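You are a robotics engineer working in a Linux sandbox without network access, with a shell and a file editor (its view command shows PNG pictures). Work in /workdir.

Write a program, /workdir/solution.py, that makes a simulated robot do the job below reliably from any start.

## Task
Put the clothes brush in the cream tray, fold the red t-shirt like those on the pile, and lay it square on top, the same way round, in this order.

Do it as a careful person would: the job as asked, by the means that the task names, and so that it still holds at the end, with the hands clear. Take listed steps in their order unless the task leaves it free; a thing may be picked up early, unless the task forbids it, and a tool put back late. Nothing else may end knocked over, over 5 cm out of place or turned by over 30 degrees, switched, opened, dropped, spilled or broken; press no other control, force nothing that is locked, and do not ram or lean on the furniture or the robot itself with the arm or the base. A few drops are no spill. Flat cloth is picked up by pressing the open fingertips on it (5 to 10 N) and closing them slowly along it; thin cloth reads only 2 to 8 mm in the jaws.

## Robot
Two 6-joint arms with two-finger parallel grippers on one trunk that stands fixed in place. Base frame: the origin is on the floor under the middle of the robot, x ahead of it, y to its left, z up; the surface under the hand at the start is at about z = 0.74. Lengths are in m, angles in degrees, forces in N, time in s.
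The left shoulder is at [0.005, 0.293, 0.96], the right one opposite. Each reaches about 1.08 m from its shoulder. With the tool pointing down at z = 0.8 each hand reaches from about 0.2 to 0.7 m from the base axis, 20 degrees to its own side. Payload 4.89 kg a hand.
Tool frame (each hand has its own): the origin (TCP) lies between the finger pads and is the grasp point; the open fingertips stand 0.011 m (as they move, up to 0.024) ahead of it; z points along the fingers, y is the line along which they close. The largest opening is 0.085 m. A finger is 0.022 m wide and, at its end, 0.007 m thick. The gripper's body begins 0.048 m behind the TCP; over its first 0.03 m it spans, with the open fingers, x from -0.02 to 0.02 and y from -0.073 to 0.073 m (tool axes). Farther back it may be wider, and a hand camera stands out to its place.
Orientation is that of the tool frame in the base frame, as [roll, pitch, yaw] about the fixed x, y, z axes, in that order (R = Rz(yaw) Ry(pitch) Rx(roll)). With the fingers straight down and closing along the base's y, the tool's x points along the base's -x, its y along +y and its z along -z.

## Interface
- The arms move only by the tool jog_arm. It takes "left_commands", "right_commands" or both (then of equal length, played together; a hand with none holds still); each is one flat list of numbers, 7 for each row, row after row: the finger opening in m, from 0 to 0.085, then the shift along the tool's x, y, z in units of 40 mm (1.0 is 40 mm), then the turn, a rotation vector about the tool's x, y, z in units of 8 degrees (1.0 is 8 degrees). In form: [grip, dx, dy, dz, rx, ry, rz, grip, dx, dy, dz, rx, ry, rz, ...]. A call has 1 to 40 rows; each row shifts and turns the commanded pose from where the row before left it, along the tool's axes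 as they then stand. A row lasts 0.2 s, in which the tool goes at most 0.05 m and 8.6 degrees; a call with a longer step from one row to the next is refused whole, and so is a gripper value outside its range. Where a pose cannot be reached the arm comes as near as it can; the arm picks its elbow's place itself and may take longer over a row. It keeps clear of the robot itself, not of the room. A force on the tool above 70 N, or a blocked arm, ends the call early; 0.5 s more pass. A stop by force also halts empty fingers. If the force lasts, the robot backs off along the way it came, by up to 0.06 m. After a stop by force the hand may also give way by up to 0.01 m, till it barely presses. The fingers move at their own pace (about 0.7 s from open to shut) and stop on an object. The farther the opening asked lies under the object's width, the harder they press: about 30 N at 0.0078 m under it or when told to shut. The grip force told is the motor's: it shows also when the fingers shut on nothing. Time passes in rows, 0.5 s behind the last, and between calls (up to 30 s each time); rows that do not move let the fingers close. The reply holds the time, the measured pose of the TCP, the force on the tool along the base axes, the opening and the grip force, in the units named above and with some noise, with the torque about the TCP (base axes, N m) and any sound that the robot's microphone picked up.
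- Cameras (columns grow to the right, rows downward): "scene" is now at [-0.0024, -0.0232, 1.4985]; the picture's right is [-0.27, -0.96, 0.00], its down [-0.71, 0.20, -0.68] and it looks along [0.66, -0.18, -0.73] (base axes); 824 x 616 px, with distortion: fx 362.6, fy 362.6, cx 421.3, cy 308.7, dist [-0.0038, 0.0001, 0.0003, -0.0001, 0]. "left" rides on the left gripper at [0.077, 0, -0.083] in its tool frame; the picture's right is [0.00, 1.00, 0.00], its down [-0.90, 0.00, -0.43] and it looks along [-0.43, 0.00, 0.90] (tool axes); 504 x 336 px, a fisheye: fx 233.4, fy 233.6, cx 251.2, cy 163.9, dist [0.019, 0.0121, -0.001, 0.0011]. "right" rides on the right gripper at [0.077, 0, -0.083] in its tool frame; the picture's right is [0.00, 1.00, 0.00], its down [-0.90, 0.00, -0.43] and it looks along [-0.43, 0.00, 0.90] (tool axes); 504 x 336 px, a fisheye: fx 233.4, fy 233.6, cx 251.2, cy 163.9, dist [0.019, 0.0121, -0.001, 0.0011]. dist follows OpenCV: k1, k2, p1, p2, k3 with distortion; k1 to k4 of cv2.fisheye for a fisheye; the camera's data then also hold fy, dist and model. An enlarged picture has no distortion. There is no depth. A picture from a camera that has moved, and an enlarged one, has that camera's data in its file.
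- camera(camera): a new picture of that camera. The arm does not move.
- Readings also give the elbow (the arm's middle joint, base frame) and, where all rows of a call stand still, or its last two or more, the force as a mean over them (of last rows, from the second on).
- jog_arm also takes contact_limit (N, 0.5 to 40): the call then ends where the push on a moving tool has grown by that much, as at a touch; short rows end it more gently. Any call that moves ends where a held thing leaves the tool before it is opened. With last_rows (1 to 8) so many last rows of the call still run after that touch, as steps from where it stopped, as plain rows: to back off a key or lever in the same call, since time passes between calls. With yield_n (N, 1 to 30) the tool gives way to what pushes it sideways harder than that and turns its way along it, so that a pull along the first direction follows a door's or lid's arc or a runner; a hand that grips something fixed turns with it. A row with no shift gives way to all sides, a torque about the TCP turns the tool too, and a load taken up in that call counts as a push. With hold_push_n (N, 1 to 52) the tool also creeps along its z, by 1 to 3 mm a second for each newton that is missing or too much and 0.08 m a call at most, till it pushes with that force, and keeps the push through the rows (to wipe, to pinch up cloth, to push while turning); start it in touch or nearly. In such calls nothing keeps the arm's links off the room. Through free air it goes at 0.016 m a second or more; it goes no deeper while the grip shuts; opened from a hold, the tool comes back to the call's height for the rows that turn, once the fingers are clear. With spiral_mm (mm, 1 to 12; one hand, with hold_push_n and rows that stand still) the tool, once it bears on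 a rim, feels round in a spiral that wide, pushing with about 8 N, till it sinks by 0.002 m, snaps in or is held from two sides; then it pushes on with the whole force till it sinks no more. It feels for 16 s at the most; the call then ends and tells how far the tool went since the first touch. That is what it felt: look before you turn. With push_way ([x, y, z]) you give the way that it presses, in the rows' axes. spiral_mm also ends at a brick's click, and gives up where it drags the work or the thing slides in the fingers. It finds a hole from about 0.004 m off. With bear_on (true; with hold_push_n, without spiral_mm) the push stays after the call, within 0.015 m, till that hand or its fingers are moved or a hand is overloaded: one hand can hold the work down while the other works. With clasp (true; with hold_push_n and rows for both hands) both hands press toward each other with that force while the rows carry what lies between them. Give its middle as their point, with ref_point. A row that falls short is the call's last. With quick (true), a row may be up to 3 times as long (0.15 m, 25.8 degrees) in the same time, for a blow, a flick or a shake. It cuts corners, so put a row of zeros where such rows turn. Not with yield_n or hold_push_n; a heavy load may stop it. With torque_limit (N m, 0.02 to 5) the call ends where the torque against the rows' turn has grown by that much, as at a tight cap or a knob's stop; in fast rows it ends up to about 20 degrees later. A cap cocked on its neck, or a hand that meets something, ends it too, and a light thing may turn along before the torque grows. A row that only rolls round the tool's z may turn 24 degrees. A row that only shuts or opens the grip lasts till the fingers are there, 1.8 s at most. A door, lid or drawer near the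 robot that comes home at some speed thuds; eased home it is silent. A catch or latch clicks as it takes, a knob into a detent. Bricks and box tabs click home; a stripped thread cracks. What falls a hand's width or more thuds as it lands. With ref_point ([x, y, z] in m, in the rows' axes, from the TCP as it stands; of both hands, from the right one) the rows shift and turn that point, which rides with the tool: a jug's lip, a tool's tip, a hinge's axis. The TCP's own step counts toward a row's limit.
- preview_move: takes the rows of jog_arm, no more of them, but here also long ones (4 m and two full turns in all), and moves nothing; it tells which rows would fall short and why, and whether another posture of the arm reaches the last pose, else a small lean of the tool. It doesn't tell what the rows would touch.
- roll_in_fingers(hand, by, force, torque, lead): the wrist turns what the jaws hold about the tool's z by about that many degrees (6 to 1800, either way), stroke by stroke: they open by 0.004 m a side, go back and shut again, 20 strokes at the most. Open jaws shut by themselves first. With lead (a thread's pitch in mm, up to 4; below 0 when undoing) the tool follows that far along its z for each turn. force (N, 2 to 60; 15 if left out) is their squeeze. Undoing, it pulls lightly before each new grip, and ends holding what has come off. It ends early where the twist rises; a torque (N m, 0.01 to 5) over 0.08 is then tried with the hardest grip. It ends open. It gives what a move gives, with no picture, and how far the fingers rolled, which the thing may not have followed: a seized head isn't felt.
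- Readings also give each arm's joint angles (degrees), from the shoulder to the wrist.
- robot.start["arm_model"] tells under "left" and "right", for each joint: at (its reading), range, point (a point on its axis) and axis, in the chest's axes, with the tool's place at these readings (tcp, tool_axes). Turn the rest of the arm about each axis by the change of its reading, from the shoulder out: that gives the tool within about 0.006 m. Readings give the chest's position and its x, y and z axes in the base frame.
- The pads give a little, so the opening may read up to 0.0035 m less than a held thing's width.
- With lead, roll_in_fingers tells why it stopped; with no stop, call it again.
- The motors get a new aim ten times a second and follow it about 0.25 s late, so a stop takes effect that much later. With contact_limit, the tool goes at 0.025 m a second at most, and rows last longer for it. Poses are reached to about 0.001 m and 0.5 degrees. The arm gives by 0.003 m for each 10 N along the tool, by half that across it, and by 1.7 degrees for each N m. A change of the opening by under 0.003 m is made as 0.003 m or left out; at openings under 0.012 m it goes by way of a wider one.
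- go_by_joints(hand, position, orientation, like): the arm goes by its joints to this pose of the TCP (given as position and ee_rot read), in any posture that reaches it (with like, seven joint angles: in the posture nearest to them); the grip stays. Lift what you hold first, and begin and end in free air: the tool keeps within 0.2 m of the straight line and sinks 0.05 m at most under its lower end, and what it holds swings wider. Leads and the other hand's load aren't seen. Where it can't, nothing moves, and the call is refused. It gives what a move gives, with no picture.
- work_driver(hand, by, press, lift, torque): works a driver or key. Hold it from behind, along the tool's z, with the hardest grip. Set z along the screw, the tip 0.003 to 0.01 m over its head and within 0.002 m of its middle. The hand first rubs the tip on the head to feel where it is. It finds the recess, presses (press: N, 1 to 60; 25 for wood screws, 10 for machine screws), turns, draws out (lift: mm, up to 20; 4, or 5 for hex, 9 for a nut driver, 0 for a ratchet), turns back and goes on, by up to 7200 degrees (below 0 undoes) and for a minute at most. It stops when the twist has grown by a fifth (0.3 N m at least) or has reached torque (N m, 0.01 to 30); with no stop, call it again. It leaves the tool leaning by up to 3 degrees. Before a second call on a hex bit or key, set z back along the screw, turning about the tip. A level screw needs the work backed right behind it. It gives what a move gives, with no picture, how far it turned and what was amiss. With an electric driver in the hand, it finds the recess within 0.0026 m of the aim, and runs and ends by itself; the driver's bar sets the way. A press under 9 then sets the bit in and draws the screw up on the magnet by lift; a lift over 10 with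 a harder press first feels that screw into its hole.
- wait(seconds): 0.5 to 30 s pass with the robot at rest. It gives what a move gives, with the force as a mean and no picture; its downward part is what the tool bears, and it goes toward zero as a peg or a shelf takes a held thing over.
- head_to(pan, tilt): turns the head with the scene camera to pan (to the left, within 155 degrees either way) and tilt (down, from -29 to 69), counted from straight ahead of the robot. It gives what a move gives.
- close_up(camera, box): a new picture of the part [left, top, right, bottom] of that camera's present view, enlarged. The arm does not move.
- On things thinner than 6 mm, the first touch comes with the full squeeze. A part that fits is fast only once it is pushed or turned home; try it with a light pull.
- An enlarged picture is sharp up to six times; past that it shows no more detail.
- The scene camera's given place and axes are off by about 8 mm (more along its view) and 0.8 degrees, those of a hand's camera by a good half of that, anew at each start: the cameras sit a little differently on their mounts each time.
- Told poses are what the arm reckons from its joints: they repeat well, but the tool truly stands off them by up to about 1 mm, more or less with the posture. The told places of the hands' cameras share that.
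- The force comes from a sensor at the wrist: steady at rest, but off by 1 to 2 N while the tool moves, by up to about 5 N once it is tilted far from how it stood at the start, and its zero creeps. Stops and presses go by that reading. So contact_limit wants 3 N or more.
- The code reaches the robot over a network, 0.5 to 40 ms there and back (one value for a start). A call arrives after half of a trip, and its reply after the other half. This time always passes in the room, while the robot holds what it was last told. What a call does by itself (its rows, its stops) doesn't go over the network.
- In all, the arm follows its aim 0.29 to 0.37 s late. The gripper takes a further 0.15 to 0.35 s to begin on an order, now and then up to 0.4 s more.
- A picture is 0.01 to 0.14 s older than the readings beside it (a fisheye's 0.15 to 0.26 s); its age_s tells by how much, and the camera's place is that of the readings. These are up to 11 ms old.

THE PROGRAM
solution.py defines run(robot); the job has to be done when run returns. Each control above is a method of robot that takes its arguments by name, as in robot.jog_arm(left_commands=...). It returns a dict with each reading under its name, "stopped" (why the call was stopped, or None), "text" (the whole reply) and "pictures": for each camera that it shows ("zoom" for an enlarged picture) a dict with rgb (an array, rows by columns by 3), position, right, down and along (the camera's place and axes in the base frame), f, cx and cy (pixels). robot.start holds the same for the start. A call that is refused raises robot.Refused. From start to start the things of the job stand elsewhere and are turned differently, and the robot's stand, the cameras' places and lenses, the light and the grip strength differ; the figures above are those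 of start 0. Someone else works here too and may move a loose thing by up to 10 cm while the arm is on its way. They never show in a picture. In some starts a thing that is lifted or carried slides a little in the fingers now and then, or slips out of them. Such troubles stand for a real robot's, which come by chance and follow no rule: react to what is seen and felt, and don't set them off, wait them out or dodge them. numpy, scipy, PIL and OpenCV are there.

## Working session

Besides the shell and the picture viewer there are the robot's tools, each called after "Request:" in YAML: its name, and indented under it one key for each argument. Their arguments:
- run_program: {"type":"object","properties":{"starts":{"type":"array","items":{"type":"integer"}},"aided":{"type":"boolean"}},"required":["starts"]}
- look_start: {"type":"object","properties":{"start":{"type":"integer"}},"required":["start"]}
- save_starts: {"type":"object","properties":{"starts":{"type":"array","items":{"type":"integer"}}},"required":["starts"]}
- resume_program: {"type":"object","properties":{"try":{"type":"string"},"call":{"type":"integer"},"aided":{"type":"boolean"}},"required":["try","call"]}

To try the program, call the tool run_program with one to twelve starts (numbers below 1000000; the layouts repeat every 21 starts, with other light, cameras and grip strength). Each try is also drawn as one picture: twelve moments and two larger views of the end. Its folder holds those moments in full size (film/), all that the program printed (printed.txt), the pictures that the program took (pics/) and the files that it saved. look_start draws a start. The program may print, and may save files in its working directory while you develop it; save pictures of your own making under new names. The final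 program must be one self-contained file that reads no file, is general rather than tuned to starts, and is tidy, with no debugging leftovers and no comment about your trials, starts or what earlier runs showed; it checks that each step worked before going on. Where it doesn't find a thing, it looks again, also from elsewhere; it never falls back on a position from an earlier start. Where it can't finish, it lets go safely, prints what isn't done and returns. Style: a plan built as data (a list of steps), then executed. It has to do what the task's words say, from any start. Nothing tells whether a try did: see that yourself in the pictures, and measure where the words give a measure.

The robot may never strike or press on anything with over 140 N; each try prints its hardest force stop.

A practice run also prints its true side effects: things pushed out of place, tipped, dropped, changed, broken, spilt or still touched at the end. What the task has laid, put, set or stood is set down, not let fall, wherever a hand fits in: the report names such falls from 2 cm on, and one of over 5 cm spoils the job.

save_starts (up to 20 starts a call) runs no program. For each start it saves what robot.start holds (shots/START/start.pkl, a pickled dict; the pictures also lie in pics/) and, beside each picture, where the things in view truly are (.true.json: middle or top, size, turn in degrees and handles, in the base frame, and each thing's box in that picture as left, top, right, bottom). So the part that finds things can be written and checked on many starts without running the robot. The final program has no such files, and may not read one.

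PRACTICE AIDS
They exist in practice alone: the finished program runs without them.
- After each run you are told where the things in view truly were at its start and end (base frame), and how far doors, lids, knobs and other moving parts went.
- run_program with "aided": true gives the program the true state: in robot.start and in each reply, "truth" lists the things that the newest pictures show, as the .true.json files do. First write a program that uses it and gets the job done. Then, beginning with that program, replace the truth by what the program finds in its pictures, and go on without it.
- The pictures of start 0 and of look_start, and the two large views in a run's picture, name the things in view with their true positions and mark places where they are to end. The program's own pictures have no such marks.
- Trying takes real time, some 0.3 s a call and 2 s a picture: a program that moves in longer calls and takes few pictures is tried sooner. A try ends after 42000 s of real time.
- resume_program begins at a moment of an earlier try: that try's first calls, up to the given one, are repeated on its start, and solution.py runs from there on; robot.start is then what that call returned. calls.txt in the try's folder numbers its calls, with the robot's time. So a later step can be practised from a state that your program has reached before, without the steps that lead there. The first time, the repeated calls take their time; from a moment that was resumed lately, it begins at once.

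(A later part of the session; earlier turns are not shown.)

```bash
cd /workdir && cat src/s0_base.py
```

```text
"""Put the clothes brush in the tray, fold the red t-shirt and lay it square on the pile.

Lengths are in metres and angles in degrees; places are in the robot's base frame.
"""
from collections import Counter
from contextlib import suppress
from functools import cached_property
from itertools import chain, cycle
from typing import Callable, NamedTuple

import cv2
import numpy as np
from scipy import ndimage
from scipy.optimize import least_squares
from scipy.spatial.transform import Rotation
from scipy.stats import siegelslopes

HANDS = ("left", "right")
OTHER = {"left": "right", "right": "left"}
SIDE = {"left": 1.0, "right": -1.0}
ARM_BASE = {h: np.array([0.06, 0.42 * SIDE[h], 0.96]) for h in HANDS}
REACH = 1.065
MAST, MAST_RADIUS = np.array([-0.12, 0.0]), 0.09
TABLE_Z = 0.74
UP = np.array([0.0, 0.0, 1.0])

# Sizes: length, width, height.
TABLE = (0.8, 1.5)
TRAY = (0.19, 0.10, 0.022)
BRUSH = (0.13, 0.042, 0.03)
PILE = (0.372, 0.286, 0.039)

# The flat t-shirt as (from the hem, to the side): hem corner, armpit, cuff ends, shoulder, collar tip, back of the neck.
HALF_SHIRT = np.array([(0, 0.243), (0.43, 0.243), (0.415, 0.285), (0.543, 0.366), (0.648, 0.205), (0.693, 0.075), (0.675, 0)])
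SHIRT = np.vstack([HALF_SHIRT, HALF_SHIRT[-2::-1] * [1, -1]])
SLEEVE_SPOTS = np.array([(0.595, 0.25), (0.595, -0.25)])

# The angle of the main axis of the lettering on the chest.
PRINT_SLANT = 2.7


class Setback(Exception):
    """A step did not work out; the message says what was seen or felt."""


# ---------------------------------------------------------------- plane geometry

def unit(angle):
    a = np.radians(angle)
    return np.stack([np.cos(a), np.sin(a)], -1)


def angle_of(v):
    v = np.asarray(v)
    return np.degrees(np.arctan2(v[..., 1], v[..., 0]))


def wrap(angle, period=360.0):
    return (angle + period / 2) % period - period / 2


def norm(v):
    return np.linalg.norm(v, axis=-1)


def above(xy, height):
    """The points at this height over the table."""
    xy = np.asarray(xy, float)[..., :2]
    return np.concatenate([xy, (TABLE_Z + height + 0 * xy[..., 0])[..., None]], -1)


def subdivided(corners, step):
    """Points along the sides of a polygon."""
    sides = zip(corners, np.roll(corners, -1, 0))
    return np.vstack([np.linspace(a, b, 1 + int(norm(b - a) / step), endpoint=False) for a, b in sides])


class Frame(NamedTuple):
    """A place and a heading on the table; its own coordinates are (ahead, left)."""
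    origin: np.ndarray
    yaw: float

    @property
    def ahead(self):
        return unit(self.yaw)

    @property
    def left(self):
        return unit(self.yaw + 90)

    def world(self, local):
        return self.origin + np.asarray(local, float) @ np.stack([self.ahead, self.left])

    def local(self, points):
        return (np.asarray(points, float)[..., :2] - self.origin) @ np.stack([self.ahead, self.left], 1)

    def at(self, ahead, left, height=0.0):
        return above(self.world([ahead, left]), height)

    def moved(self, ahead, left, turn=0.0):
        return Frame(self.world([ahead, left]), self.yaw + turn)

    def box(self, size, margin=0.0):
        return self.world((np.asarray(size[:2]) / 2 + margin) * [[1, 1], [1, -1], [-1, -1], [-1, 1]])

    def beyond(self, points, size):
        """How far the points lie outside a box of this size; below zero inside it."""
        excess = abs(self.local(points)) - np.asarray(size[:2]) / 2
        return norm(np.maximum(excess, 0)) + np.minimum(excess.max(-1), 0)


# ---------------------------------------------------------------- the arms

class Pose(NamedTuple):
    """A hand's aim. What is None stays as it is.

    yaw is the heading of the slit between the fingers, tilt the level vector
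    (in degrees) by which the fingertips lean out of the vertical.
    """
    pos: np.ndarray = None
    yaw: float = None
    tilt: np.ndarray = None
    grip: float = None

    def after(self, before):
        return Pose(*(b if a is None else np.asarray(a, float) for a, b in zip(self, before)))

    def towards(self, goal, share):
        return Pose(*(a + share * (b - a) for a, b in zip(self[:3], goal[:3])), goal.grip)

    def steps_to(self, goal, step, turn):
        angle = (abs(goal.yaw - self.yaw) ** 1.5 + norm(goal.tilt - self.tilt) ** 1.5) ** (2 / 3)
        return int(max(norm(goal.pos - self.pos) / step, angle / turn, 1) + 0.999999)

    def shifted(self, by):
        return self._replace(pos=self.pos + by)

    def raised_to(self, height):
        return self.shifted(max(TABLE_Z + height - self.pos[2], 0.002) * UP)

    @property
    def rotation(self):
        return tool_rotation(self.yaw, self.tilt)

    @property
    def along(self):
        return self.rotation.apply(UP)


UPRIGHT = np.zeros(2)
LINKS = [(0.062, 7), (0.066, 3), (0.048, 9), (0.048, 4), (0.048, 3), (0.045, 5), (0.027, 4), (0.018, 3), (0.022, 2)]
BALL_RADII = np.concatenate([np.full(count, radius) for radius, count in LINKS])
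FINGER_BALLS = slice(-9, -2)
TILTS = np.array([(a, b) for a in range(-80, 81, 8) for b in range(-80, 81, 8) if np.hypot(a, b) <= 80], float)


def tool_rotation(yaw, tilt):
    tilt = np.radians(tilt)
    lean = np.stack([tilt[..., 1], -tilt[..., 0], 0 * tilt[..., 0]], -1)
    turn = np.radians(yaw)[..., None] * UP
    return Rotation.from_rotvec(lean) * Rotation.from_rotvec(turn) * Rotation.from_rotvec([0, np.pi, 0])


def finger_reach(opening):
    """How far the fingertips stand ahead of the TCP."""
    return np.interp(opening, [0, 0.015, 0.03, 0.045, 0.06, 0.085], [0.0236, 0.0239, 0.0234, 0.0213, 0.0185, 0.0106])


def bearing(hand, point):
    return angle_of(np.asarray(point)[..., :2] - ARM_BASE[hand][:2])


def shortfall(hand, point):
    """The level step by which a point lies beyond the hand's reach."""
    way = point - ARM_BASE[hand]
    return max(norm(way[:2]) - np.sqrt(REACH ** 2 - way[2] ** 2), 0) * np.append(unit(angle_of(way)), 0)


def arm_posture(hand, pos, yaw, tilt):
    """For each yaw and tilt: a cost of the strain on the joints, and the middles of balls that cover the arm."""
    x, y, z = np.moveaxis(tool_rotation(yaw, tilt).as_matrix(), 2, 0)
    base = ARM_BASE[hand] + 0 * z
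    wrist3 = pos - 0.242 * z
    radius = np.maximum(norm((wrist3 - base)[:, :2]), 0.14)
    heading = bearing(hand, wrist3) + SIDE[hand] * np.degrees(np.arcsin(0.134 / radius))
    out = np.pad(unit(heading), ((0, 0), (0, 1)))
    aside = SIDE[hand] * np.cross(UP, out)
    link = SIDE[hand] * np.cross(z, aside)
    bend = norm(link)
    link /= np.maximum(bend, 1e-6)[:, None]
    wrist2 = wrist3 - 0.1 * link
    wrist1 = wrist2 + 0.134 * aside
    span = norm(wrist1 - base)
    lift = np.arctan2((wrist1 - base)[:, 2], ((wrist1 - base) * out).sum(1))
    lift += np.arccos(np.clip((span ** 2 + 0.425 ** 2 - 0.392 ** 2) / (2 * 0.425 * span), -1, 1))
    elbow = base + 0.425 * (np.cos(lift)[:, None] * out + np.sin(lift)[:, None] * UP)
    roll = np.degrees(np.arccos(np.clip(-(x * link).sum(1), -1, 1)))
    excess = [(span - 0.76, 600), (span - 0.805, 5e4), (0.33 - span, 600), (0.22 - span, 5e4), (0.25 - radius, 5e3),
              (0.5 - bend, 2e3), (roll - 160, 50), (abs(yaw - heading) - 160, 50), (-SIDE[hand] * bearing(hand, wrist3) - 90, 50)]
    strain = sum(weight * np.maximum(e, 0) for e, weight in excess)
    ends = [(base - 0.138 * aside, elbow - 0.138 * aside), (elbow - 0.15 * aside, elbow + 0.01 * aside), (elbow, wrist1),
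            (wrist1 + 0.01 * aside, wrist2), (wrist2 - 0.025 * link, wrist3), (wrist3 - 0.025 * z, pos - 0.09 * z),
            (pos - 0.06 * z - 0.04 * y, pos - 0.06 * z + 0.04 * y), (pos - 0.03 * z, pos + 0.008 * z),
            (pos - 0.095 * z + 0.04 * x, pos - 0.092 * z + 0.082 * x)]
    balls = np.concatenate([np.linspace(a, b, count, axis=1) for (a, b), (_, count) in zip(ends, LINKS)], 1)
    return strain, balls


def balls_at(hand, pose):
    return arm_posture(hand, pose.pos, np.array([pose.yaw]), np.array([pose.tilt]))[1][0]


def arm_gaps(postures, other):
    """The clearance between each of many postures of one arm and one posture of the other."""
    squared = (postures ** 2).sum(2)[..., None] + (other ** 2).sum(1) - 2 * postures @ other.T
    return (np.sqrt(np.maximum(squared, 0)) - BALL_RADII[:, None] - BALL_RADII).min((1, 2))


def clearance(poses):
    return arm_gaps(balls_at("left", poses["left"])[None], balls_at("right", poses["right"]))[0]


class Options(NamedTuple):
    """Poses that a hand could take, and what each of them costs."""
    pos: np.ndarray
    yaw: np.ndarray
    tilt: np.ndarray
    cost: np.ndarray


def options_near(pose):
    """Poses turned and leant about the fingertips."""
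    turns = np.repeat([0.0, -15, 15, -35, 35, -60, 60], len(TILTS))
    leans = np.tile(TILTS, (7, 1))
    cost = 1.5 * abs(turns) + 0.5 * norm(leans) + 0.4 * abs(leans @ unit(pose.yaw))
    turned = Pose(None, pose.yaw + turns, pose.tilt + leans)
    return Options(pose.pos + finger_reach(0) * (pose.along - turned.along), turned.yaw, turned.tilt, cost)


def resting_options(hand, now):
    """Upright poses high over the table and beside the robot."""
    turn, radius, height = (a.ravel() for a in np.meshgrid(np.arange(-30.0, 101, 10), np.arange(0.36, 0.85, 0.08), [0.28, 0.4]))
    pos = above(ARM_BASE[hand][:2] + radius[:, None] * unit(SIDE[hand] * turn), height)
    return Options(pos, SIDE[hand] * turn, np.zeros((len(pos), 2)), 20 * norm(pos - now.pos))


class Arms:
    """Moves both hands along straight legs; the tools lean as far as reach and clearance ask."""

    def __init__(self, robot):
        self.robot = robot
        self.reply = robot.start
        self.walls, self.things = [], {}
        self.holding = set()
        self.aim = {h: self.measured(h, float(np.clip(self.opening(h), 0, 0.085))) for h in HANDS}
        self.aim = {h: p._replace(grip=0.0) if self.squeeze(h) > 2.5 else p for h, p in self.aim.items()}  # DEV

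    def opening(self, hand):
        return self.reply[hand + "_opening"]

    def squeeze(self, hand):
        return self.reply[hand + "_grasp_force"]

    def force(self, hand):
        return np.array(self.reply[hand + "_wrist_force"], float)

    def measured(self, hand, grip=None):
        pos = np.array(self.reply[hand + "_position"], float)
        rotation = Rotation.from_euler("xyz", self.reply[hand + "_ee_rot"], degrees=True)
        z = rotation.apply(UP)
        tilt = np.degrees(np.arctan2(norm(z[:2]), -z[2])) * unit(angle_of(z))
        twist = (tool_rotation(0.0, tilt).inv() * rotation).as_rotvec(degrees=True)[2]
        return Pose(pos, bearing(hand, pos) + wrap(-twist - bearing(hand, pos)), tilt, grip)

    def room_cost(self, balls):
        """Grows as an arm comes near the table top, a thing on it, a wall or the head's mast."""
        floor = balls[..., 2] - BALL_RADII - TABLE_Z
        for size, frame in self.things.items():
            floor -= max(size[2], 0.035) * (frame.beyond(balls, size) < BALL_RADII + 0.01)
        floor[:, FINGER_BALLS] = 1.0
        cost = 4e3 * np.maximum(0.012 - floor.min(1), 0)
        for distance in [(balls[..., :2] - point) @ inward for point, inward in self.walls] + [norm(balls[..., :2] - MAST) - MAST_RADIUS]:
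            gap = (distance - BALL_RADII).min(1)
            cost += 3e3 * np.maximum(0.03 - gap, 0) + 2e5 * np.maximum(-gap, 0)
        return cost

    def choose(self, options, poses):
        """The cheapest of each hand's options. A hand without options stands at its pose, or gives way if it is empty."""
        balls = {h: balls_at(h, poses[h]) for h in HANDS if h not in options}
        short, best = {}, {}
        for hand, o in options.items():
            strain, postures = arm_posture(hand, o.pos, o.yaw, o.tilt)
            cost = o.cost + strain + self.room_cost(postures)
            order = np.argsort(cost)[:500]
            short[hand] = (order, cost[order], postures[order])
            best[hand], balls[hand] = order[0], postures[order[0]]
        if len(self.holding | set(options)) == 2 and arm_gaps(balls["left"][None], balls["right"])[0] < 0.035:
            for weight in (300, 1000, 5000):
                for hand, (order, cost, postures) in short.items():
                    k = np.argmin(cost + weight * np.maximum(0.035 - arm_gaps(postures, balls[OTHER[hand]]), 0))
                    best[hand], balls[hand] = order[k], postures[k]
        return {h: Pose(o.pos[best[h]], o.yaw[best[h]], o.tilt[best[h]], poses[h].grip) for h, o in options.items()}

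    def effort(self, hand, pose):
        strain, balls = arm_posture(hand, pose.pos, np.array([pose.yaw]), np.array([pose.tilt]))
        return (strain + self.room_cost(balls))[0]

    def eased(self, poses, hands, most):
        """The poses, with these hands leant and turned if they take more than this effort or crowd each other."""
        apart = len(self.holding | set(hands)) < 2 or clearance(poses) > 0.025
        if apart and all(self.effort(h, poses[h]) <= most for h in hands):
            return poses
        return {**poses, **self.choose({h: options_near(poses[h]) for h in hands}, poses)}

    def trace(self, legs, step):
        """The poses of both hands, row by row.

        A leg maps hands to poses. It may also give its own "step" (the way in
        one row), and "exact" if the tools are not to lean otherwise than told.
        """
        now, rows = dict(self.aim), []
        for leg in legs:
            hands = [h for h in HANDS if h in leg]
            goal = {h: leg.get(h, Pose()).after(now[h]) for h in HANDS}
            stations = [goal]
            if not leg.get("exact"):
                goal = self.eased(goal, hands, 5)
                count = max(now[h].steps_to(goal[h], 0.07, 20) for h in hands)
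                between = ({h: now[h].towards(goal[h], k / count) for h in HANDS} for k in range(1, count))
                between = [(poses, self.eased(poses, hands, 60)) for poses in between]
                stations = [eased for poses, eased in between if eased is not poses] + [goal]
            for station in stations:
                count = max(now[h].steps_to(station[h], leg.get("step", step), 8.2) for h in hands)
                rows += [{h: now[h].towards(station[h], k / count) for h in HANDS} for k in range(1, count + 1)]
                now = station
        return rows

    def give_way(self, hand, rows):
        """Take this empty hand aside if the other arm needs its room for these rows."""
        way = np.vstack([balls_at(OTHER[hand], row[OTHER[hand]]) for row in [self.aim] + rows[::-2]])

        def gaps(postures):
            return np.min([arm_gaps(postures, balls) for balls in way.reshape(-1, len(BALL_RADII), 3)], 0)

        if gaps(balls_at(hand, self.aim[hand])[None])[0] < 0.03:
            rest = resting_options(hand, self.aim[hand])
            crowding = 3e3 * np.maximum(0.12 - gaps(arm_posture(hand, *rest[:3])[1]), 0)
            legs = [{hand: self.aim[hand].raised_to(0.2)}, self.choose({hand: rest._replace(cost=rest.cost + crowding)}, self.aim)]
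            self.play([hand], self.trace(legs, 0.049))

    def commands(self, rows):
        """The rows as steps of jog_arm; one that turns a tool too far is halved."""
        now, pending, steps = self.aim, list(rows), []
        while pending:
            row = pending[0]
            turns = {h: (now[h].rotation.inv() * row[h].rotation).as_rotvec(degrees=True) for h in HANDS}
            if max(norm(t) for t in turns.values()) > 8.5:
                pending.insert(0, {h: now[h].towards(row[h], 0.5) for h in HANDS})
                continue
            shifts = {h: now[h].rotation.inv().apply(row[h].pos - now[h].pos) for h in HANDS}
            steps.append((row, {h: [float(v) for v in (row[h].grip, *shifts[h] / 0.04, *turns[h] / 8)] for h in HANDS}))
            now = pending.pop(0)
        return steps

    def move(self, *legs, step=0.049, pressing=False, **limits):
        """Go along the legs and tell whether the hands got there. A pressing hand is meant to lag behind its aim."""
        hands = [h for h in HANDS if any(h in leg for leg in legs)]
        rows = self.trace(legs, step)
        for idle in set(HANDS) - set(hands) - self.holding:
            self.give_way(idle, rows)
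            rows = [{**row, idle: self.aim[idle]} for row in rows]
        return self.play(hands, rows, pressing, **limits)

    def play(self, hands, rows, pressing=False, **limits):
        steps = self.commands(rows)
        for first in range(0, len(steps), 40):
            part = steps[first:first + 40]
            self.reply = self.robot.jog_arm(**{h + "_commands": [v for _, c in part for v in c[h]] for h in hands}, **limits)
            self.aim = dict(part[-1][0])
            reached = {h: self.measured(h, self.aim[h].grip) for h in hands}
            cut_short = bool(self.reply["stopped"]) or "out of reach" in self.reply["text"] or any(
                norm(p.pos - self.aim[h].pos) > 0.02 or (p.rotation.inv() * self.aim[h].rotation).magnitude() > 0.07
                for h, p in reached.items())
            if cut_short or not pressing:
                self.aim.update(reached)
            if cut_short:
                return False
        return True

    def unwind(self, hand):
        """Bring an arm that is stuck in its posture back, by its joints, to where it stood at first."""
        start = self.robot.start
        with suppress(self.robot.Refused):
            self.reply = self.robot.go_by_joints(hand=hand, position=list(start[hand + "_position"]), orientation=list(start[hand + "_ee_rot"]),
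                                                 like=list(start[hand + "_joint angles"]))
            self.aim[hand] = self.measured(hand, self.aim[hand].grip)

    def go(self, *legs, **options):
        """A move that has to get through."""
        if not self.move(*legs, **options):
            raise Setback(f"a move was cut short ({self.reply['stopped'] or 'out of reach'})")
```

```bash
cd /workdir && cat src/s1_cloth.py src/s7_plan.py dev/e19.py
```

```text
# ---------------------------------------------------------------- handling cloth

def touching(pose, xy, height, opening):
    """The pose with its fingertips, open so wide, round this place and the lower one at this height over the table."""
    slopes = abs(pose.rotation.as_matrix()[..., 2, :2])
    foot = above(xy, height) + (0.009 * slopes[..., 0] + opening / 2 * slopes[..., 1])[..., None] * UP
    return pose._replace(pos=foot - finger_reach(opening)[..., None] * pose.along, grip=opening)


def pinch_options(hand, xy, pleat, firmness):
    """Poses with both fingertips level; firmness is how much the pleat's heading matters."""
    yaw, lean = (a.ravel() for a in np.meshgrid(pleat + np.arange(-360.0, 361, 10), np.arange(-40.0, 41, 10)))
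    poses = touching(Pose(None, yaw, lean[:, None] * unit(yaw)), xy, 0.004, 0.0)
    cost = firmness * abs(wrap(yaw - pleat, 180)) + 0.7 * abs(lean) + 0.1 * abs(yaw - bearing(hand, xy))
    return Options(poses.pos, yaw, poses.tilt, cost)


def press_and_shut(arms, spots, thickness, firmness):
    """Press the open fingertips on the cloth and shut them slowly."""
    poses = arms.choose({h: pinch_options(h, *spots[h], firmness) for h in spots}, arms.aim)
    height, opening, loose = {h: thickness - 0.002 for h in spots}, 0.05, list(spots)

    def at(rise, gap, sway=0.0, **more):
        return dict({h: touching(poses[h], spots[h][0] + sway * unit(poses[h].yaw), height[h] + rise, gap * (h in loose)) for h in spots}, **more)

    arms.go(at(0.09, opening), at(0.02, opening, exact=True))
    idle = {h: arms.force(h)[2] for h in spots}
    arms.move(at(0.006, opening, exact=True), at(0, opening, exact=True), pressing=True)
    for _ in range(8):
        missing = {h: 7.5 - arms.force(h)[2] + idle[h] for h in spots}
        if max(map(abs, missing.values())) < 2.3:
            break
        for hand in spots:
            height[hand] -= np.clip(0.00033 * missing[hand], -0.004, 0.003)
        arms.move(at(0, opening, exact=True), pressing=True)
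    # The fingers lock where they first meet resistance, so the pleat gets a moment to settle before they shut.
    gaps = [0.0375, 0.025, 0.015, 0.008, 0.008, 0.008, 0, 0, 0, 0]
    for _ in range(3):
        # A row that sways a little keeps its usual length instead of waiting for the fingers.
        shut = arms.move(*(at(0.00007 * k, gap, 0.0012 * (1 - k % 2), exact=True) for k, gap in enumerate(gaps)), pressing=True)
        loose, gaps = [h for h in loose if not shut or arms.squeeze(h) < 9], [0.012] + gaps[-6:]
        if not loose:
            break
        print("   loose", loose, shut, [(arms.opening(h), arms.squeeze(h)) for h in loose])  # DEV
    print("pinch", {h: (round(poses[h].yaw), round(norm(poses[h].tilt)), "z %.4f" % height[h], round(7.5 - missing[h], 1), arms.opening(h), arms.reply[h + "_grasp_force"]) for h in spots}, arms.reply["time"])  # DEV


def has_cloth(arms, hand):
    return arms.opening(hand) > 0.0012


def pinch(arms, spots, thickness=0.002, firmness=1.0):
    """Pinch the cloth up a little; again, farther in, where a hand comes up empty.

    spots maps hands to a place and the heading into the cloth there, along which the pleat is to run.
    """
    for _ in range(3):
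        press_and_shut(arms, spots, thickness, firmness)
        arms.move(dict({h: arms.aim[h].shifted(0.025 * UP) for h in spots}, exact=True))
        print("   lifted", {h: (arms.opening(h), arms.reply[h + "_grasp_force"]) for h in spots})  # DEV
        arms.holding |= {h for h in spots if has_cloth(arms, h)}
        spots = {h: (xy + 0.008 * unit(heading), heading) for h, (xy, heading) in spots.items() if h not in arms.holding}
        if not spots:
            return
    raise Setback("the fingers do not get hold of the cloth")


def let_go(arms, hands=HANDS, opening=0.03):
    """Open a little and draw the fingers out backwards."""
    back = {h: arms.aim[h].shifted(-0.045 * arms.aim[h].along)._replace(grip=opening) for h in hands}
    arms.move(dict({h: Pose(grip=opening) for h in hands}, exact=True), dict(back, exact=True, step=0.025),
              {h: back[h].shifted(0.05 * UP) for h in hands})
    arms.holding -= set(hands)


def carry(arms, *legs, **options):
    """A move with cloth in the hands that has to get through and keep the cloth."""
    arrived = arms.move(*legs, **options)
    for hand in arms.holding:
        if not has_cloth(arms, hand):
            raise Setback(f"the {hand} hand has lost the shirt")
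    if not arrived:
        raise Setback(f"a move with the shirt was cut short ({arms.reply['stopped'] or 'out of reach'})")


def shake(arms, heading):
    """Shake the cloth in the hands up and down, then to and fro along this heading, so that folds which cling fall out."""
    strokes = [way * UP for way in (-0.14, 0) * 4] + [way * np.append(unit(heading), 0) for way in (0.07, 0.07, -0.07, -0.07) * 3 + (0, 0, 0)]
    arms.move(*(dict({h: arms.aim[h].shifted(stroke) for h in arms.holding}, exact=True) for stroke in strokes), step=0.145, quick=True)


class Hold:
    """Cloth between both hands. Its frame lies midway between them, with the left hand on its left."""

    def __init__(self, arms):
        left, right = (arms.aim[h].pos[:2] for h in HANDS)
        self.arms, self.width = arms, norm(left - right)
        self.frame = Frame((left + right) / 2, wrap(angle_of(left - right) - 90))
        self.yaw = {h: arms.aim[h].yaw - self.frame.yaw for h in HANDS}
        self.tilt = {h: self.frame.local(self.frame.origin + arms.aim[h].tilt) for h in HANDS}

    def straighten_hands(self):
        self.yaw, self.tilt = {h: 0.0 for h in HANDS}, {h: UPRIGHT for h in HANDS}

    def at(self, frame, ahead, height, lean=0.0):
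        """The leg that brings the hands level across the frame, or as near as both reach, the fingertips leaning ahead."""
        places = {h: frame.at(ahead, SIDE[h] * self.width / 2, height) for h in HANDS}
        short = sum(shortfall(h, places[h]) for h in HANDS)
        return {h: Pose(places[h] - short, frame.yaw + self.yaw[h], frame.world(self.tilt[h] + [lean, 0]) - frame.origin) for h in HANDS}

    def tension(self):  # DEV
        across = self.arms.aim["left"].pos - self.arms.aim["right"].pos  # DEV
        return (self.arms.force("right") - self.arms.force("left")) @ across / norm(across) / 2  # DEV
  # DEV
    def lay(self, frame, way, step, opening):
        """Go along a way of (ahead, height, lean), slacken the cloth and let it go."""
        legs = [self.at(frame, *stop) for stop in way]
        self.width *= 0.965
        carry(self.arms, *legs, self.at(frame, *way[-1]), step=step)
        let_go(self.arms, opening=opening)

    def tauten(self, most, force):
        """Draw the hands apart till the cloth between them is taut."""
        arms, across = self.arms, np.append(Hold(self.arms).frame.left, 0)
        arms.move(dict({h: arms.aim[h].shifted(SIDE[h] * (most - self.width) / 2 * across) for h in HANDS}, exact=True), step=0.02, contact_limit=force)
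        self.width = Hold(arms).width
        print("taut %.3f" % Hold(arms).width, "T %.1f" % self.tension(), arms.reply["time"])  # DEV


# ---------------------------------------------------------------- the plan

class Step(NamedTuple):
    """What is to be done and how; from which step on to try again after a setback (None: from this one), and how often."""
    aim: str
    do: Callable
    again: Callable = None
    tries: int = 3


PLAN = [
    Step("find the table, the tray and the pile", look_round),
    Step("put the brush in the tray", stow_brush),
    Step("make room beside the pile", make_room),
    Step("open the shirt out", open_out, tries=8),
    Step("lay the shirt flat", lay_flat, again=open_out, tries=6),
    Step("fold the shirt in half", fold_in_half, again=open_out, tries=6),
    Step("get the halved shirt straight and face up", check_halved, again=open_out, tries=6),
    Step("see that the brush is still in the tray", check_brush),
    Step("bring the pile within reach of both hands", draw_pile_near),
    Step("fold the shirt's sides under and lay it on the pile", fold_onto_pile, again=make_room, tries=5),
    Step("pat the folded shirt down", pat_down),
    Step("get the shirt square on the pile", check_fold, again=make_room, tries=4),
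]
TIDYING_UP = [Step("push the pile back to its place", push_pile_back)]

# After so many seconds nothing is tried again.
PATIENCE = 1200


def carry_out(job, steps):
    """Do the steps in their order. If one uses up its tries, let go and give those that are not done."""
    index, setbacks = 0, Counter()
    while index < len(steps):
        step = steps[index]
        print("==", step.do.__name__, job.arms.reply["time"])  # DEV
        try:
            step.do(job)
            index += 1
        except (Setback, job.arms.robot.Refused) as setback:
            print(f"Could not {step.aim}: {setback}.")
            _print("SETBACK", step.do.__name__, setback), tell(job, "failed")  # DEV
            free_hands(job)
            setbacks[step] += 1
            if setbacks.total() >= MOST_SETBACKS:  # DEV
                setbacks[step] = step.tries  # DEV
            if setbacks[step] == step.tries or job.arms.reply["time"] > PATIENCE:
                set_down(job)
                break
            index = [s.do for s in steps].index(step.again or step.do)
    return steps[index:]


def run(robot):
    job = Job(robot)
    not_done = carry_out(job, PLAN) + carry_out(job, TIDYING_UP)
    if not_done:
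        print("Not done:", "; ".join(step.aim for step in not_done) + ".")
    else:
        print("The brush is in the tray, and the shirt lies folded on the pile.")


def top_view(job):
    pile = job.pile
    job.eyes.clear_view(block(pile, PILE, 0.1))
    T = job.arms.robot.camera(camera="scene").get("truth", [])
    for t in T:
        if t["name"] == "folded red t-shirt" and t["centre"][2] > 0.76:
            pile = Frame(np.array(t["centre"][:2]), t["yaw"] + 90)
    print("true pile", pile, "mine", job.pile)
    tell(job, "end", pile)


PLAN.insert(-1, Step("photo", top_view))
MOST_SETBACKS = 4
```

```bash
cd /workdir && cat src/s5_job.py
```

```text
# ---------------------------------------------------------------- what the steps share

# The pile's height, and the frame of the lettering on it, without the shirt that is to be folded.
BARE_PILE = PILE[2], Frame(np.array([-0.035, 0.0]), 0.0)


class Job:
    """The robot, and what it has seen of the table and the things on it."""

    def __init__(self, robot):
        self.arms = Arms(robot)
        self.eyes = Eyes(robot, self.arms)
        self.table = self.tray = self.pile = self.pile_home = None
        self.pile_top, self.chest = BARE_PILE
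        self.grip_places = cycle([0.0, 0.03, -0.03])
        # What was last measured on the shirt.
        self.shirt = self.sleeves = self.half_widths = self.length = self.left_outline = None
        # With which hand, and near which place, it is best taken up again.
        self.handle = None

    def views(self, near):
        """Pictures for a search: round a place, of the whole table, of each part of it, and from the hands."""
        if near is not None:
            yield self.eyes.clear_view(above(Frame(near, self.table.yaw).box((0.55, 0.55)), 0.02)), near
        for ahead, left, size in ((-0.1, 0, (0.6, 1.3)), (0, 0.4, (0.8, 0.7)), (0, -0.4, (0.8, 0.7)), (0, 0, (0.8, 0.7))):
            yield self.eyes.clear_view(above(self.table.moved(ahead, left).box(size), 0.02)), None
        for hand in HANDS:
            self.arms.move({hand: Pose(self.table.at(-0.05, 0.25 * SIDE[hand], 0.4), self.table.yaw, UPRIGHT, 0.085)})
            yield self.eyes.from_hand(hand), None

    def seek(self, name, finder, near=None, **details):
        for picture, place in self.views(near):
            found = finder(picture, self.table, place, **details)
            if found is not None:
                return found
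        raise Setback(f"the {name} is nowhere to be seen")

    def see_pile(self):
        self.pile = self.arms.things[PILE] = self.seek("pile", find_pile, self.pile and self.pile.origin, top=self.pile_top, chest=self.chest)

    def see_tray(self, others=()):
        self.tray = self.arms.things[TRAY] = self.seek("tray", find_tray, self.tray and self.tray.origin, others=others)

    def see_table(self, picture):
        """Find the table in this picture, else by looking about. Gives the picture that shows it."""
        for picture in chain([picture], (self.eyes.turn_to(above(0.7 * unit(pan), 0.0)) for pan in (0, -35, 35, -70, 70))):
            table = find_table(picture)
            if table is not None:
                self.table = table
                self.arms.walls = [(table.world([TABLE[0] / 2 - 0.01, 0]), -table.ahead), (table.world([0, -TABLE[1] / 2 - 0.03]), table.left)]
                return picture
        raise Setback("the table is nowhere to be seen")

    def shirt_in(self, picture, middle, half=0.6):
        return Silhouette(picture, middle, picture.cover([block(self.pile, PILE, 0.018)]), half=half, table=self.table)

    def see_shirt(self):
        """The shirt's silhouette, wherever it lies beside the pile."""
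        def finder(picture, table, near):
            shirt = self.shirt_in(picture, table.origin, 0.85)
            return shirt if shirt.area > 0.015 else None

        return self.seek("red t-shirt", finder)

    def view_shirt(self, frame, size, hands=HANDS):
        """A clear picture of this part of the table, and the shirt's silhouette in it."""
        picture = self.eyes.clear_view(above(frame.box(size), 0.0), hands)
        return picture, self.shirt_in(picture, frame.origin, max(size) * 0.7)

    def pinch(self, spots, **details):
        """Pinch the cloth at these spots, or as near them as the table lies under it."""
        if min(self.tray.beyond(xy, TRAY) for xy, _ in spots.values()) < 0.035:
            raise Setback("the cloth lies too near the tray to be pinched")
        table, half = self.table, np.array(TABLE) / 2 - 0.018
        pinch(self.arms, {h: (table.world(np.clip(table.local(xy), -half, half)), heading) for h, (xy, heading) in spots.items()}, **details)

    def room_at(self, xy, shirt):
        """The distance from each place to the nearest thing or edge of the table."""
        return np.min([-shirt.depth(xy), self.pile.beyond(xy, PILE), self.tray.beyond(xy, TRAY), -self.table.beyond(xy, TABLE)], 0)

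    def places(self, cell):
        ahead, left = np.meshgrid(*(np.arange(-size / 2, size / 2, cell) for size in TABLE))
        return self.table.world(np.stack([ahead.ravel(), left.ravel()], 1))

    def best_site(self, outline, stops, heading, turn, later_pile=None):
        """The frame in which a cloth of this outline lies clear, and each (hand, ahead, left, height) is in reach."""
        xy, outline, best = self.places(0.015), subdivided(np.asarray(outline, float), 0.04), (np.inf, None)
        patch = Patch(self.table.origin, 1.6, 0.005)
        costs = (3000 * np.maximum(0.03 - self.tray.moved(0, 0.5).beyond(patch.xy, (TRAY[0], TRAY[1] + 1)), 0),
                 1500 * np.maximum(0.03 - self.pile.moved(0, -0.5).beyond(patch.xy, (PILE[0], PILE[1] + 1)), 0),
                 100 * np.maximum(PILE[1] / 2 - (later_pile or self.pile).local(patch.xy)[..., 1], 0),
                 np.interp(self.table.beyond(patch.xy, TABLE), [-0.03, 0.015, 1], [0, 70, 1e4]))
        for yaw in heading + np.arange(-turn, turn + 1, 5):
            turned = Frame(np.zeros(2), yaw)
            cells = tuple(((xy[:, None] + turned.world(outline) - patch.corner) / patch.cell).round().astype(int).T)
            cost = 0.3 * abs(yaw - heading) + sum(c[cells].max(0) for c in costs)
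            for hand, ahead, left, height in stops:
                place = xy + turned.world([ahead, left])
                reach = norm(above(place, height) - ARM_BASE[hand])
                cost += 60 * np.maximum(reach - 0.8, 0) + 1500 * np.maximum(reach - 1.01, 0) + 1e4 * np.maximum(reach - 1.05, 0)
                cost += 300 * np.maximum(0.52 - norm(place), 0) + 600 * np.maximum(0.36 - norm(place - ARM_BASE[hand][:2]), 0)
                if later_pile and not height:
                    cost += 5000 * np.maximum(0.06 - later_pile.beyond(place, PILE), 0)
                if left and height > 0.45:
                    # Drawn back with the hanging cloth, a hand has to keep clear of the other arm.
                    own, other = (xy + turned.world([-0.1, side]) - ARM_BASE[OTHER[hand]][:2] for side in (left, -left))
                    cost += 1e4 * np.maximum(0.2 - norm(own - np.linspace(0 * other, other, 12)).min(0), 0)
            if cost.min() < best[0]:
                best = (cost.min(), Frame(xy[np.argmin(cost)], yaw))
        print("   site %.0f" % best[0], best[1])  # DEV
        return best[1]


# ---------------------------------------------------------------- looking round

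def showing_options(job, hand, shirt, distance, used):
    """Poses that show a fingertip to the scene camera against the bare table, about so far from the robot."""
    eye, backdrop = job.eyes.wide.position, job.places(0.05)
    backdrop = above(backdrop[job.room_at(backdrop, shirt) > 0.09], 0.0)
    low, high = (backdrop + (eye - backdrop) * height / (eye[2] - TABLE_Z) for height in (0.08, 0.2))
    pos = np.vstack([low[job.room_at(low[:, :2], shirt) > 0.09], high])
    sight = angle_of(pos - eye)
    steepness = np.degrees(np.arctan2(eye[2] - pos[:, 2], norm((pos - eye)[:, :2])))
    tilt = -np.clip(steepness - 35, 0, 30)[:, None] * unit(sight)
    yaw = bearing(hand, pos) + wrap(sight + 90 - bearing(hand, pos), 180)
    postures = arm_posture(hand, pos, yaw, tilt)[1]
    hidden = [share_hidden(eye, p[None] - 0.02 * UP, balls[None], slice(-14))[0] for p, balls in zip(pos, postures)]
    cost = 150 * abs(norm(pos[:, :2]) - distance) + abs(sight - job.table.yaw - SIDE[hand] * 25) + 300 * np.array(hidden)
    return Options(pos, yaw, tilt, cost + 200 * (pos[:, 2] - TABLE_Z) + sum(300 * np.maximum(0.25 - norm(pos - p), 0) for p in used))


def fit_mount(sightings):
    """The camera's turn and shift that best explain where the fingertips showed; a sighting at odds with the rest is left out."""
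    def misfit(mount):
        seen = [(Picture(data, mount).pixels(end) - pixel) / data["f"] / 0.0015 for data, end, pixel in sightings]
        return np.concatenate([*seen, mount / [0.012, 0.012, 0.012, 0.008, 0.008, 0.012]])

    fit = least_squares(misfit, np.zeros(6))
    if fit.cost < 12:
        return fit.cost, fit.x, sightings
    fewer = (fit_mount(sightings[:k] + sightings[k + 1:]) for k in range(len(sightings)))
    return min(fewer, key=lambda result: result[0] - 12 * len(result[2]))


def calibrate(job, shirt):
    """Find how the scene camera sits on its mount, by looking at the fingertips in several places."""
    arms, eyes, sightings = job.arms, job.eyes, []
    for distance in (0.5, 0.95, 0.7, 0.85):
        used = [end for _, end, _ in sightings]
        poses = arms.choose({h: showing_options(job, h, shirt, distance, used) for h in HANDS}, {h: Pose(grip=0.0) for h in HANDS})
        high = {h: pose.raised_to(0.24) for h, pose in poses.items()}
        arms.move(high, poses)
        for hand in HANDS:
            pose = arms.measured(hand)
            picture = eyes.close_up(pose.pos + 0.09 * np.vstack([np.eye(3), -np.eye(3)]) - 0.03 * UP)
            end, pixel = find_fingertip(picture, pose)
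            if pixel is not None:
                sightings.append((picture.data, end, pixel))
        arms.move(high)
        mount, sightings = fit_mount(sightings)[1:]
        if len(sightings) >= 4:
            break
    eyes.mount = mount
    print("mount", eyes.mount.round(4).tolist(), len(sightings))  # DEV


def look_round(job):
    eyes = job.eyes
    first = job.see_table(eyes.wide)
    eyes.turn_to(job.table.at(-0.05, 0.05, 0.1))
    job.see_tray()
    job.see_pile()
    calibrate(job, job.see_shirt())
    job.see_table(Picture(first.data, eyes.mount, first.arm_balls))
    job.see_tray()
    job.see_pile()


# ---------------------------------------------------------------- the brush

def brush_in(job, picture, near):
    """The brush's frame and the height of its top: on the pile, else in the tray or on the table."""
    for top in (PILE[2] + BRUSH[2], BRUSH[2]):
        brush = find_brush(picture, job.table, top, near)
        if brush is not None and (top == BRUSH[2] or job.pile.beyond(brush.origin, PILE) < 0):
            return brush, top + 0.004 * (job.tray.beyond(brush.origin, TRAY) < 0)
    return None


def carrying_poses(arms, hand, source, target):
    """The cheapest way to hold the brush at both (frame, top): its cost, and the two poses."""
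    flip, turn, lean = (a.ravel() for a in np.meshgrid([-180.0, 0, 180], [-180.0, 0, 180], np.arange(-40.0, 41, 5)))
    first = source[0].yaw + flip
    second = first + wrap(target[0].yaw - first, 180) + turn
    cost, poses = 0.5 * abs(lean) + 0.2 * abs(second - first) + 0.05 * abs(first - bearing(hand, source[0].origin)), []
    for (frame, top), yaw in ((source, first), (target, second)):
        poses.append(Pose(above(frame.origin, top - 0.002), yaw, lean[:, None] * unit(yaw)))
        cost = cost + arm_posture(hand, poses[-1].pos + 0.04 * UP, *poses[-1][1:3])[0] + arms.room_cost(arm_posture(hand, *poses[-1][:3])[1])
    k = np.argmin(cost)
    return cost[k], [Pose(p.pos, p.yaw[k], p.tilt[k]) for p in poses]


def lies_on_shirt(job, brush, shirt):
    """Whether the fingers would meet loose cloth beside the brush."""
    return shirt.depth(brush.world([(0, 0.035), (0, -0.035)])).max() > -0.012 and job.pile.beyond(brush.origin, PILE) > 0


def way_round(job, hand, start, goal, shirt):
    """Places from the start to the goal that keep off the shirt and the table's edges, as far as the hand reaches."""
    shares, offsets = np.linspace(0, 1, 2 + int(norm(goal - start) / 0.04)), np.arange(-0.3, 0.31, 0.03)
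    bulges = np.array([np.interp(shares, [0, 0.25, 0.75, 1], [0, a, b, 0]) for a in offsets for b in offsets])
    ways = start + shares[:, None] * (goal - start) + bulges[..., None] * job.table.ahead
    cost = 0.02 * abs(bulges) + np.clip(shirt.depth(ways) + 0.09, 0, 0.09) + 3 * np.maximum(job.table.beyond(ways, TABLE) + 0.1, 0)
    return ways[np.argmin((cost + 5 * np.maximum(norm(ways - ARM_BASE[hand][:2]) - 0.9, 0)).sum(1))]


def grip_brush(job, hand, source, target, shirt):
    """Look at the brush from close by, and shut the fingers on it."""
    arms, eyes, (brush, top) = job.arms, job.eyes, source
    on_shirt = lies_on_shirt(job, brush, shirt)
    take = carrying_poses(arms, hand, source, target)[1][0]
    view = take.shifted(-(0.2 if on_shirt else 0.09) * take.along / -take.along[2])._replace(grip=0.08)
    arms.go({hand: view.raised_to(0.24)}, {hand: view})
    picture = eyes.from_hand(hand)
    seen = find_brush(picture, job.table, top, brush.origin)
    if seen is None:
        return
    if on_shirt:
        eyes_at = np.array([eyes.wide.position, picture.position])
        rays = above([brush.origin, seen.origin], top) - eyes_at
        point = eyes_at[1] + rays[1] * np.linalg.lstsq(rays.T * [1, -1], eyes_at[1] - eyes_at[0], rcond=None)[0][1]
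        # A high grip, at another place each time, leaves the cloth behind.
        seen, top = Frame(point[:2], seen.yaw).moved(next(job.grip_places), 0), float(np.clip(point[2] - TABLE_Z, top, 0.18)) + 0.009
    take = carrying_poses(arms, hand, (seen, top), target)[1][0]._replace(grip=0.06 if on_shirt else 0.08)
    if abs(job.tray.beyond(seen.world([(0, s) for s in np.linspace(-0.05, 0.05, 21)]), TRAY)).min() < 0.008:
        take = take.raised_to(TRAY[2] + 0.002 + finger_reach(BRUSH[1]))
    print("grip", hand, seen, "top %.3f" % top, take.pos, on_shirt)  # DEV
    arms.go({hand: take.shifted(0.04 * UP)})
    if not arms.move({hand: take, "exact": True}, contact_limit=10):
        arms.move({hand: arms.aim[hand].shifted(0.004 * UP), "exact": True})
    arms.move({hand: Pose(grip=0.02), "exact": True})


def carry_brush(job, hand, source, target, shirt):
    """Take the brush from one (frame, top) to the other. Gives up, with an empty hand, if it loses it."""
    arms, eyes, in_tray = job.arms, job.eyes, target[0] is job.tray
    grip_brush(job, hand, source, target, shirt)
    take = arms.aim[hand]
    turns = wrap(target[0].yaw - take.yaw, 180) + np.array([-180.0, 0, 180])
    options = Options(above(np.tile(target[0].origin, (3, 1)), target[1]), take.yaw + turns,
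                      norm(take.tilt) * unit(angle_of(take.tilt) + turns), 0.2 * abs(turns))
    put = arms.choose({hand: options}, arms.aim)[hand]

    def holding():
        return 0.025 < arms.opening(hand) < 0.06

    def travel(goal):
        start = arms.aim[hand]
        xy = way_round(job, hand, start.pos[:2], goal.pos[:2], shirt)
        way = [start.towards(goal, share) for share in np.linspace(0, 1, len(xy))]
        heights = np.max([np.interp(-shirt.depth(xy), [-0.03, 0.08], [0.22, 0.077]), np.interp(job.pile.beyond(xy, PILE), [0.07, 0.12], [0.1, 0.077])], 0)
        return arms.move(*({hand: pose._replace(pos=above(p, z))} for pose, p, z in zip(way, xy, heights))) and holding()

    arrived = holding() and travel(put)
    for _ in range(3):
        if not (arrived and in_tray and tray_has_moved(eyes.close_up(block(job.tray, TRAY, 0.14)), job.table, job.tray, arms.aim[hand])):
            break
        arrived = travel(put.shifted(np.append(0.22 * SIDE[hand] * job.table.left, 0)))
        job.tray = find_tray(eyes.close_up(block(job.tray, TRAY, 0.14)), job.table, job.tray.origin) or job.tray
        turn = wrap(job.tray.yaw - put.yaw, 180)
        put = Pose(above(job.tray.origin, target[1]), put.yaw + turn, norm(put.tilt) * unit(angle_of(put.tilt) + turn))
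        arrived = arrived and travel(put)
    if arrived:
        arms.move({hand: put.shifted(0.03 * UP), "exact": True}, step=0.025)
    if holding():
        arms.move({hand: Pose(above(arms.aim[hand].pos, 0.02)), "exact": True}, step=0.005, contact_limit=3)
    print("brush", hand, arms.opening(hand), arms.aim[hand], str(arms.reply["stopped"])[:60])  # DEV
    arms.move({hand: Pose(grip=0.056), "exact": True}, {hand: Pose(arms.aim[hand].pos + 0.06 * UP), "exact": True})


def stow_brush(job):
    """Bring the brush to the tray; by way of the bare table if it lies on the shirt or neither hand reaches both."""
    near = job.pile.origin
    for _ in range(9):
        brush, top = job.seek("brush", lambda picture, table, place: brush_in(job, picture, place), near)
        job.see_tray([block(brush, BRUSH, 0.003)])
        if job.tray.beyond(brush.box(BRUSH), TRAY).max() < -0.002:
            return
        shirt = job.see_shirt()
        source, target = (brush, top), (job.tray, BRUSH[2] + 0.004)
        costs = {h: carrying_poses(job.arms, h, source, target)[0] for h in HANDS}
        on_shirt = lies_on_shirt(job, brush, shirt)
        if min(costs.values()) > 80 or on_shirt:
            xy = job.places(0.02)
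            reach = np.max([norm(xy - ARM_BASE[h][:2]) for h in HANDS], 0)
            detour = norm(xy - (brush if on_shirt else job.tray).origin)
            spot = xy[np.argmin(np.maximum(reach, 0.8) + 0.05 * detour + 5 * np.maximum(0.1 - job.room_at(xy, shirt), 0))]
            target = (Frame(spot, angle_of(spot * [1, 0.5])), BRUSH[2])
            costs = {h: carrying_poses(job.arms, h, source, target)[0] for h in HANDS}
        carry_brush(job, min(costs, key=costs.get), source, target, shirt)
        near = target[0].origin
    raise Setback("the brush does not come to lie in the tray")


def check_brush(job):
    brush = find_brush(job.eyes.clear_view(block(job.tray, TRAY, 0.14)), job.table, BRUSH[2], job.tray.origin)
    if brush is not None and job.tray.beyond(brush.origin, TRAY) > 0:
        stow_brush(job)


# ---------------------------------------------------------------- the pile

def slide_pile(job, place, too_left, too_right):
    """Push the pile sideways with the open fingers till it stands at this place, or no farther off it than so."""
    arms = job.arms
    for _ in range(4):
        job.see_pile()
        pile = job.pile
        log_pile(job)  # DEV
        drift, way = pile.local(place.origin)
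        if -too_left < way < too_right:
            return
        push, goal = np.sign(way) * pile.left, pile.moved(np.clip(drift, -0.3 * abs(way), 0.3 * abs(way)), way)
        course = (goal.origin - pile.origin) / abs(way)
        start, end = pile.origin - course * (PILE[1] / 2 + 0.04), goal.origin - course * (PILE[1] / 2 + 0.005)
        yaw, lean, cant = (a.ravel() for a in np.meshgrid(pile.yaw + np.array([-90.0, 90]), np.arange(0.0, 41, 5), np.arange(-12.0, 33, 4)))
        opening = np.minimum(0.07, 0.025 / np.sin(np.radians(abs(cant) + 1e-6)))
        tilt = lean[:, None] * push + cant[:, None] * pile.ahead
        poses, cost = [touching(Pose(None, yaw, tilt), xy, 0.005, opening) for xy in (start, end)], {}
        del arms.things[PILE]
        for hand in HANDS:
            postures = [arm_posture(hand, *pose[:3]) for pose in poses]
            cost[hand] = abs(lean - 30) + 3 * abs(cant) + 0.05 * abs(yaw - arms.aim[hand].yaw) + sum(s + arms.room_cost(b) for s, b in postures)
        hand = min(cost, key=lambda h: cost[h].min())
        k = np.argmin(cost[hand])
        start, end = (Pose(pose.pos[k], yaw[k], tilt[k], opening[k]) for pose in poses)
        print("push", hand, "%.3f %.3f" % (way, drift), cant[k], lean[k], "cost %.0f" % cost[hand][k])  # DEV
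        arms.move({hand: start.raised_to(0.2)}, {hand: start.shifted(0.04 * UP)}, {hand: start, "exact": True, "step": 0.02},
                  {hand: end, "exact": True, "step": 0.02})
        clear = arms.aim[hand].shifted(np.append(-0.025 * push, 0.004))
        arms.move({hand: clear, "exact": True}, {hand: clear.raised_to(0.2)})
        job.pile = goal
    raise Setback("the pile does not slide to its place")
```

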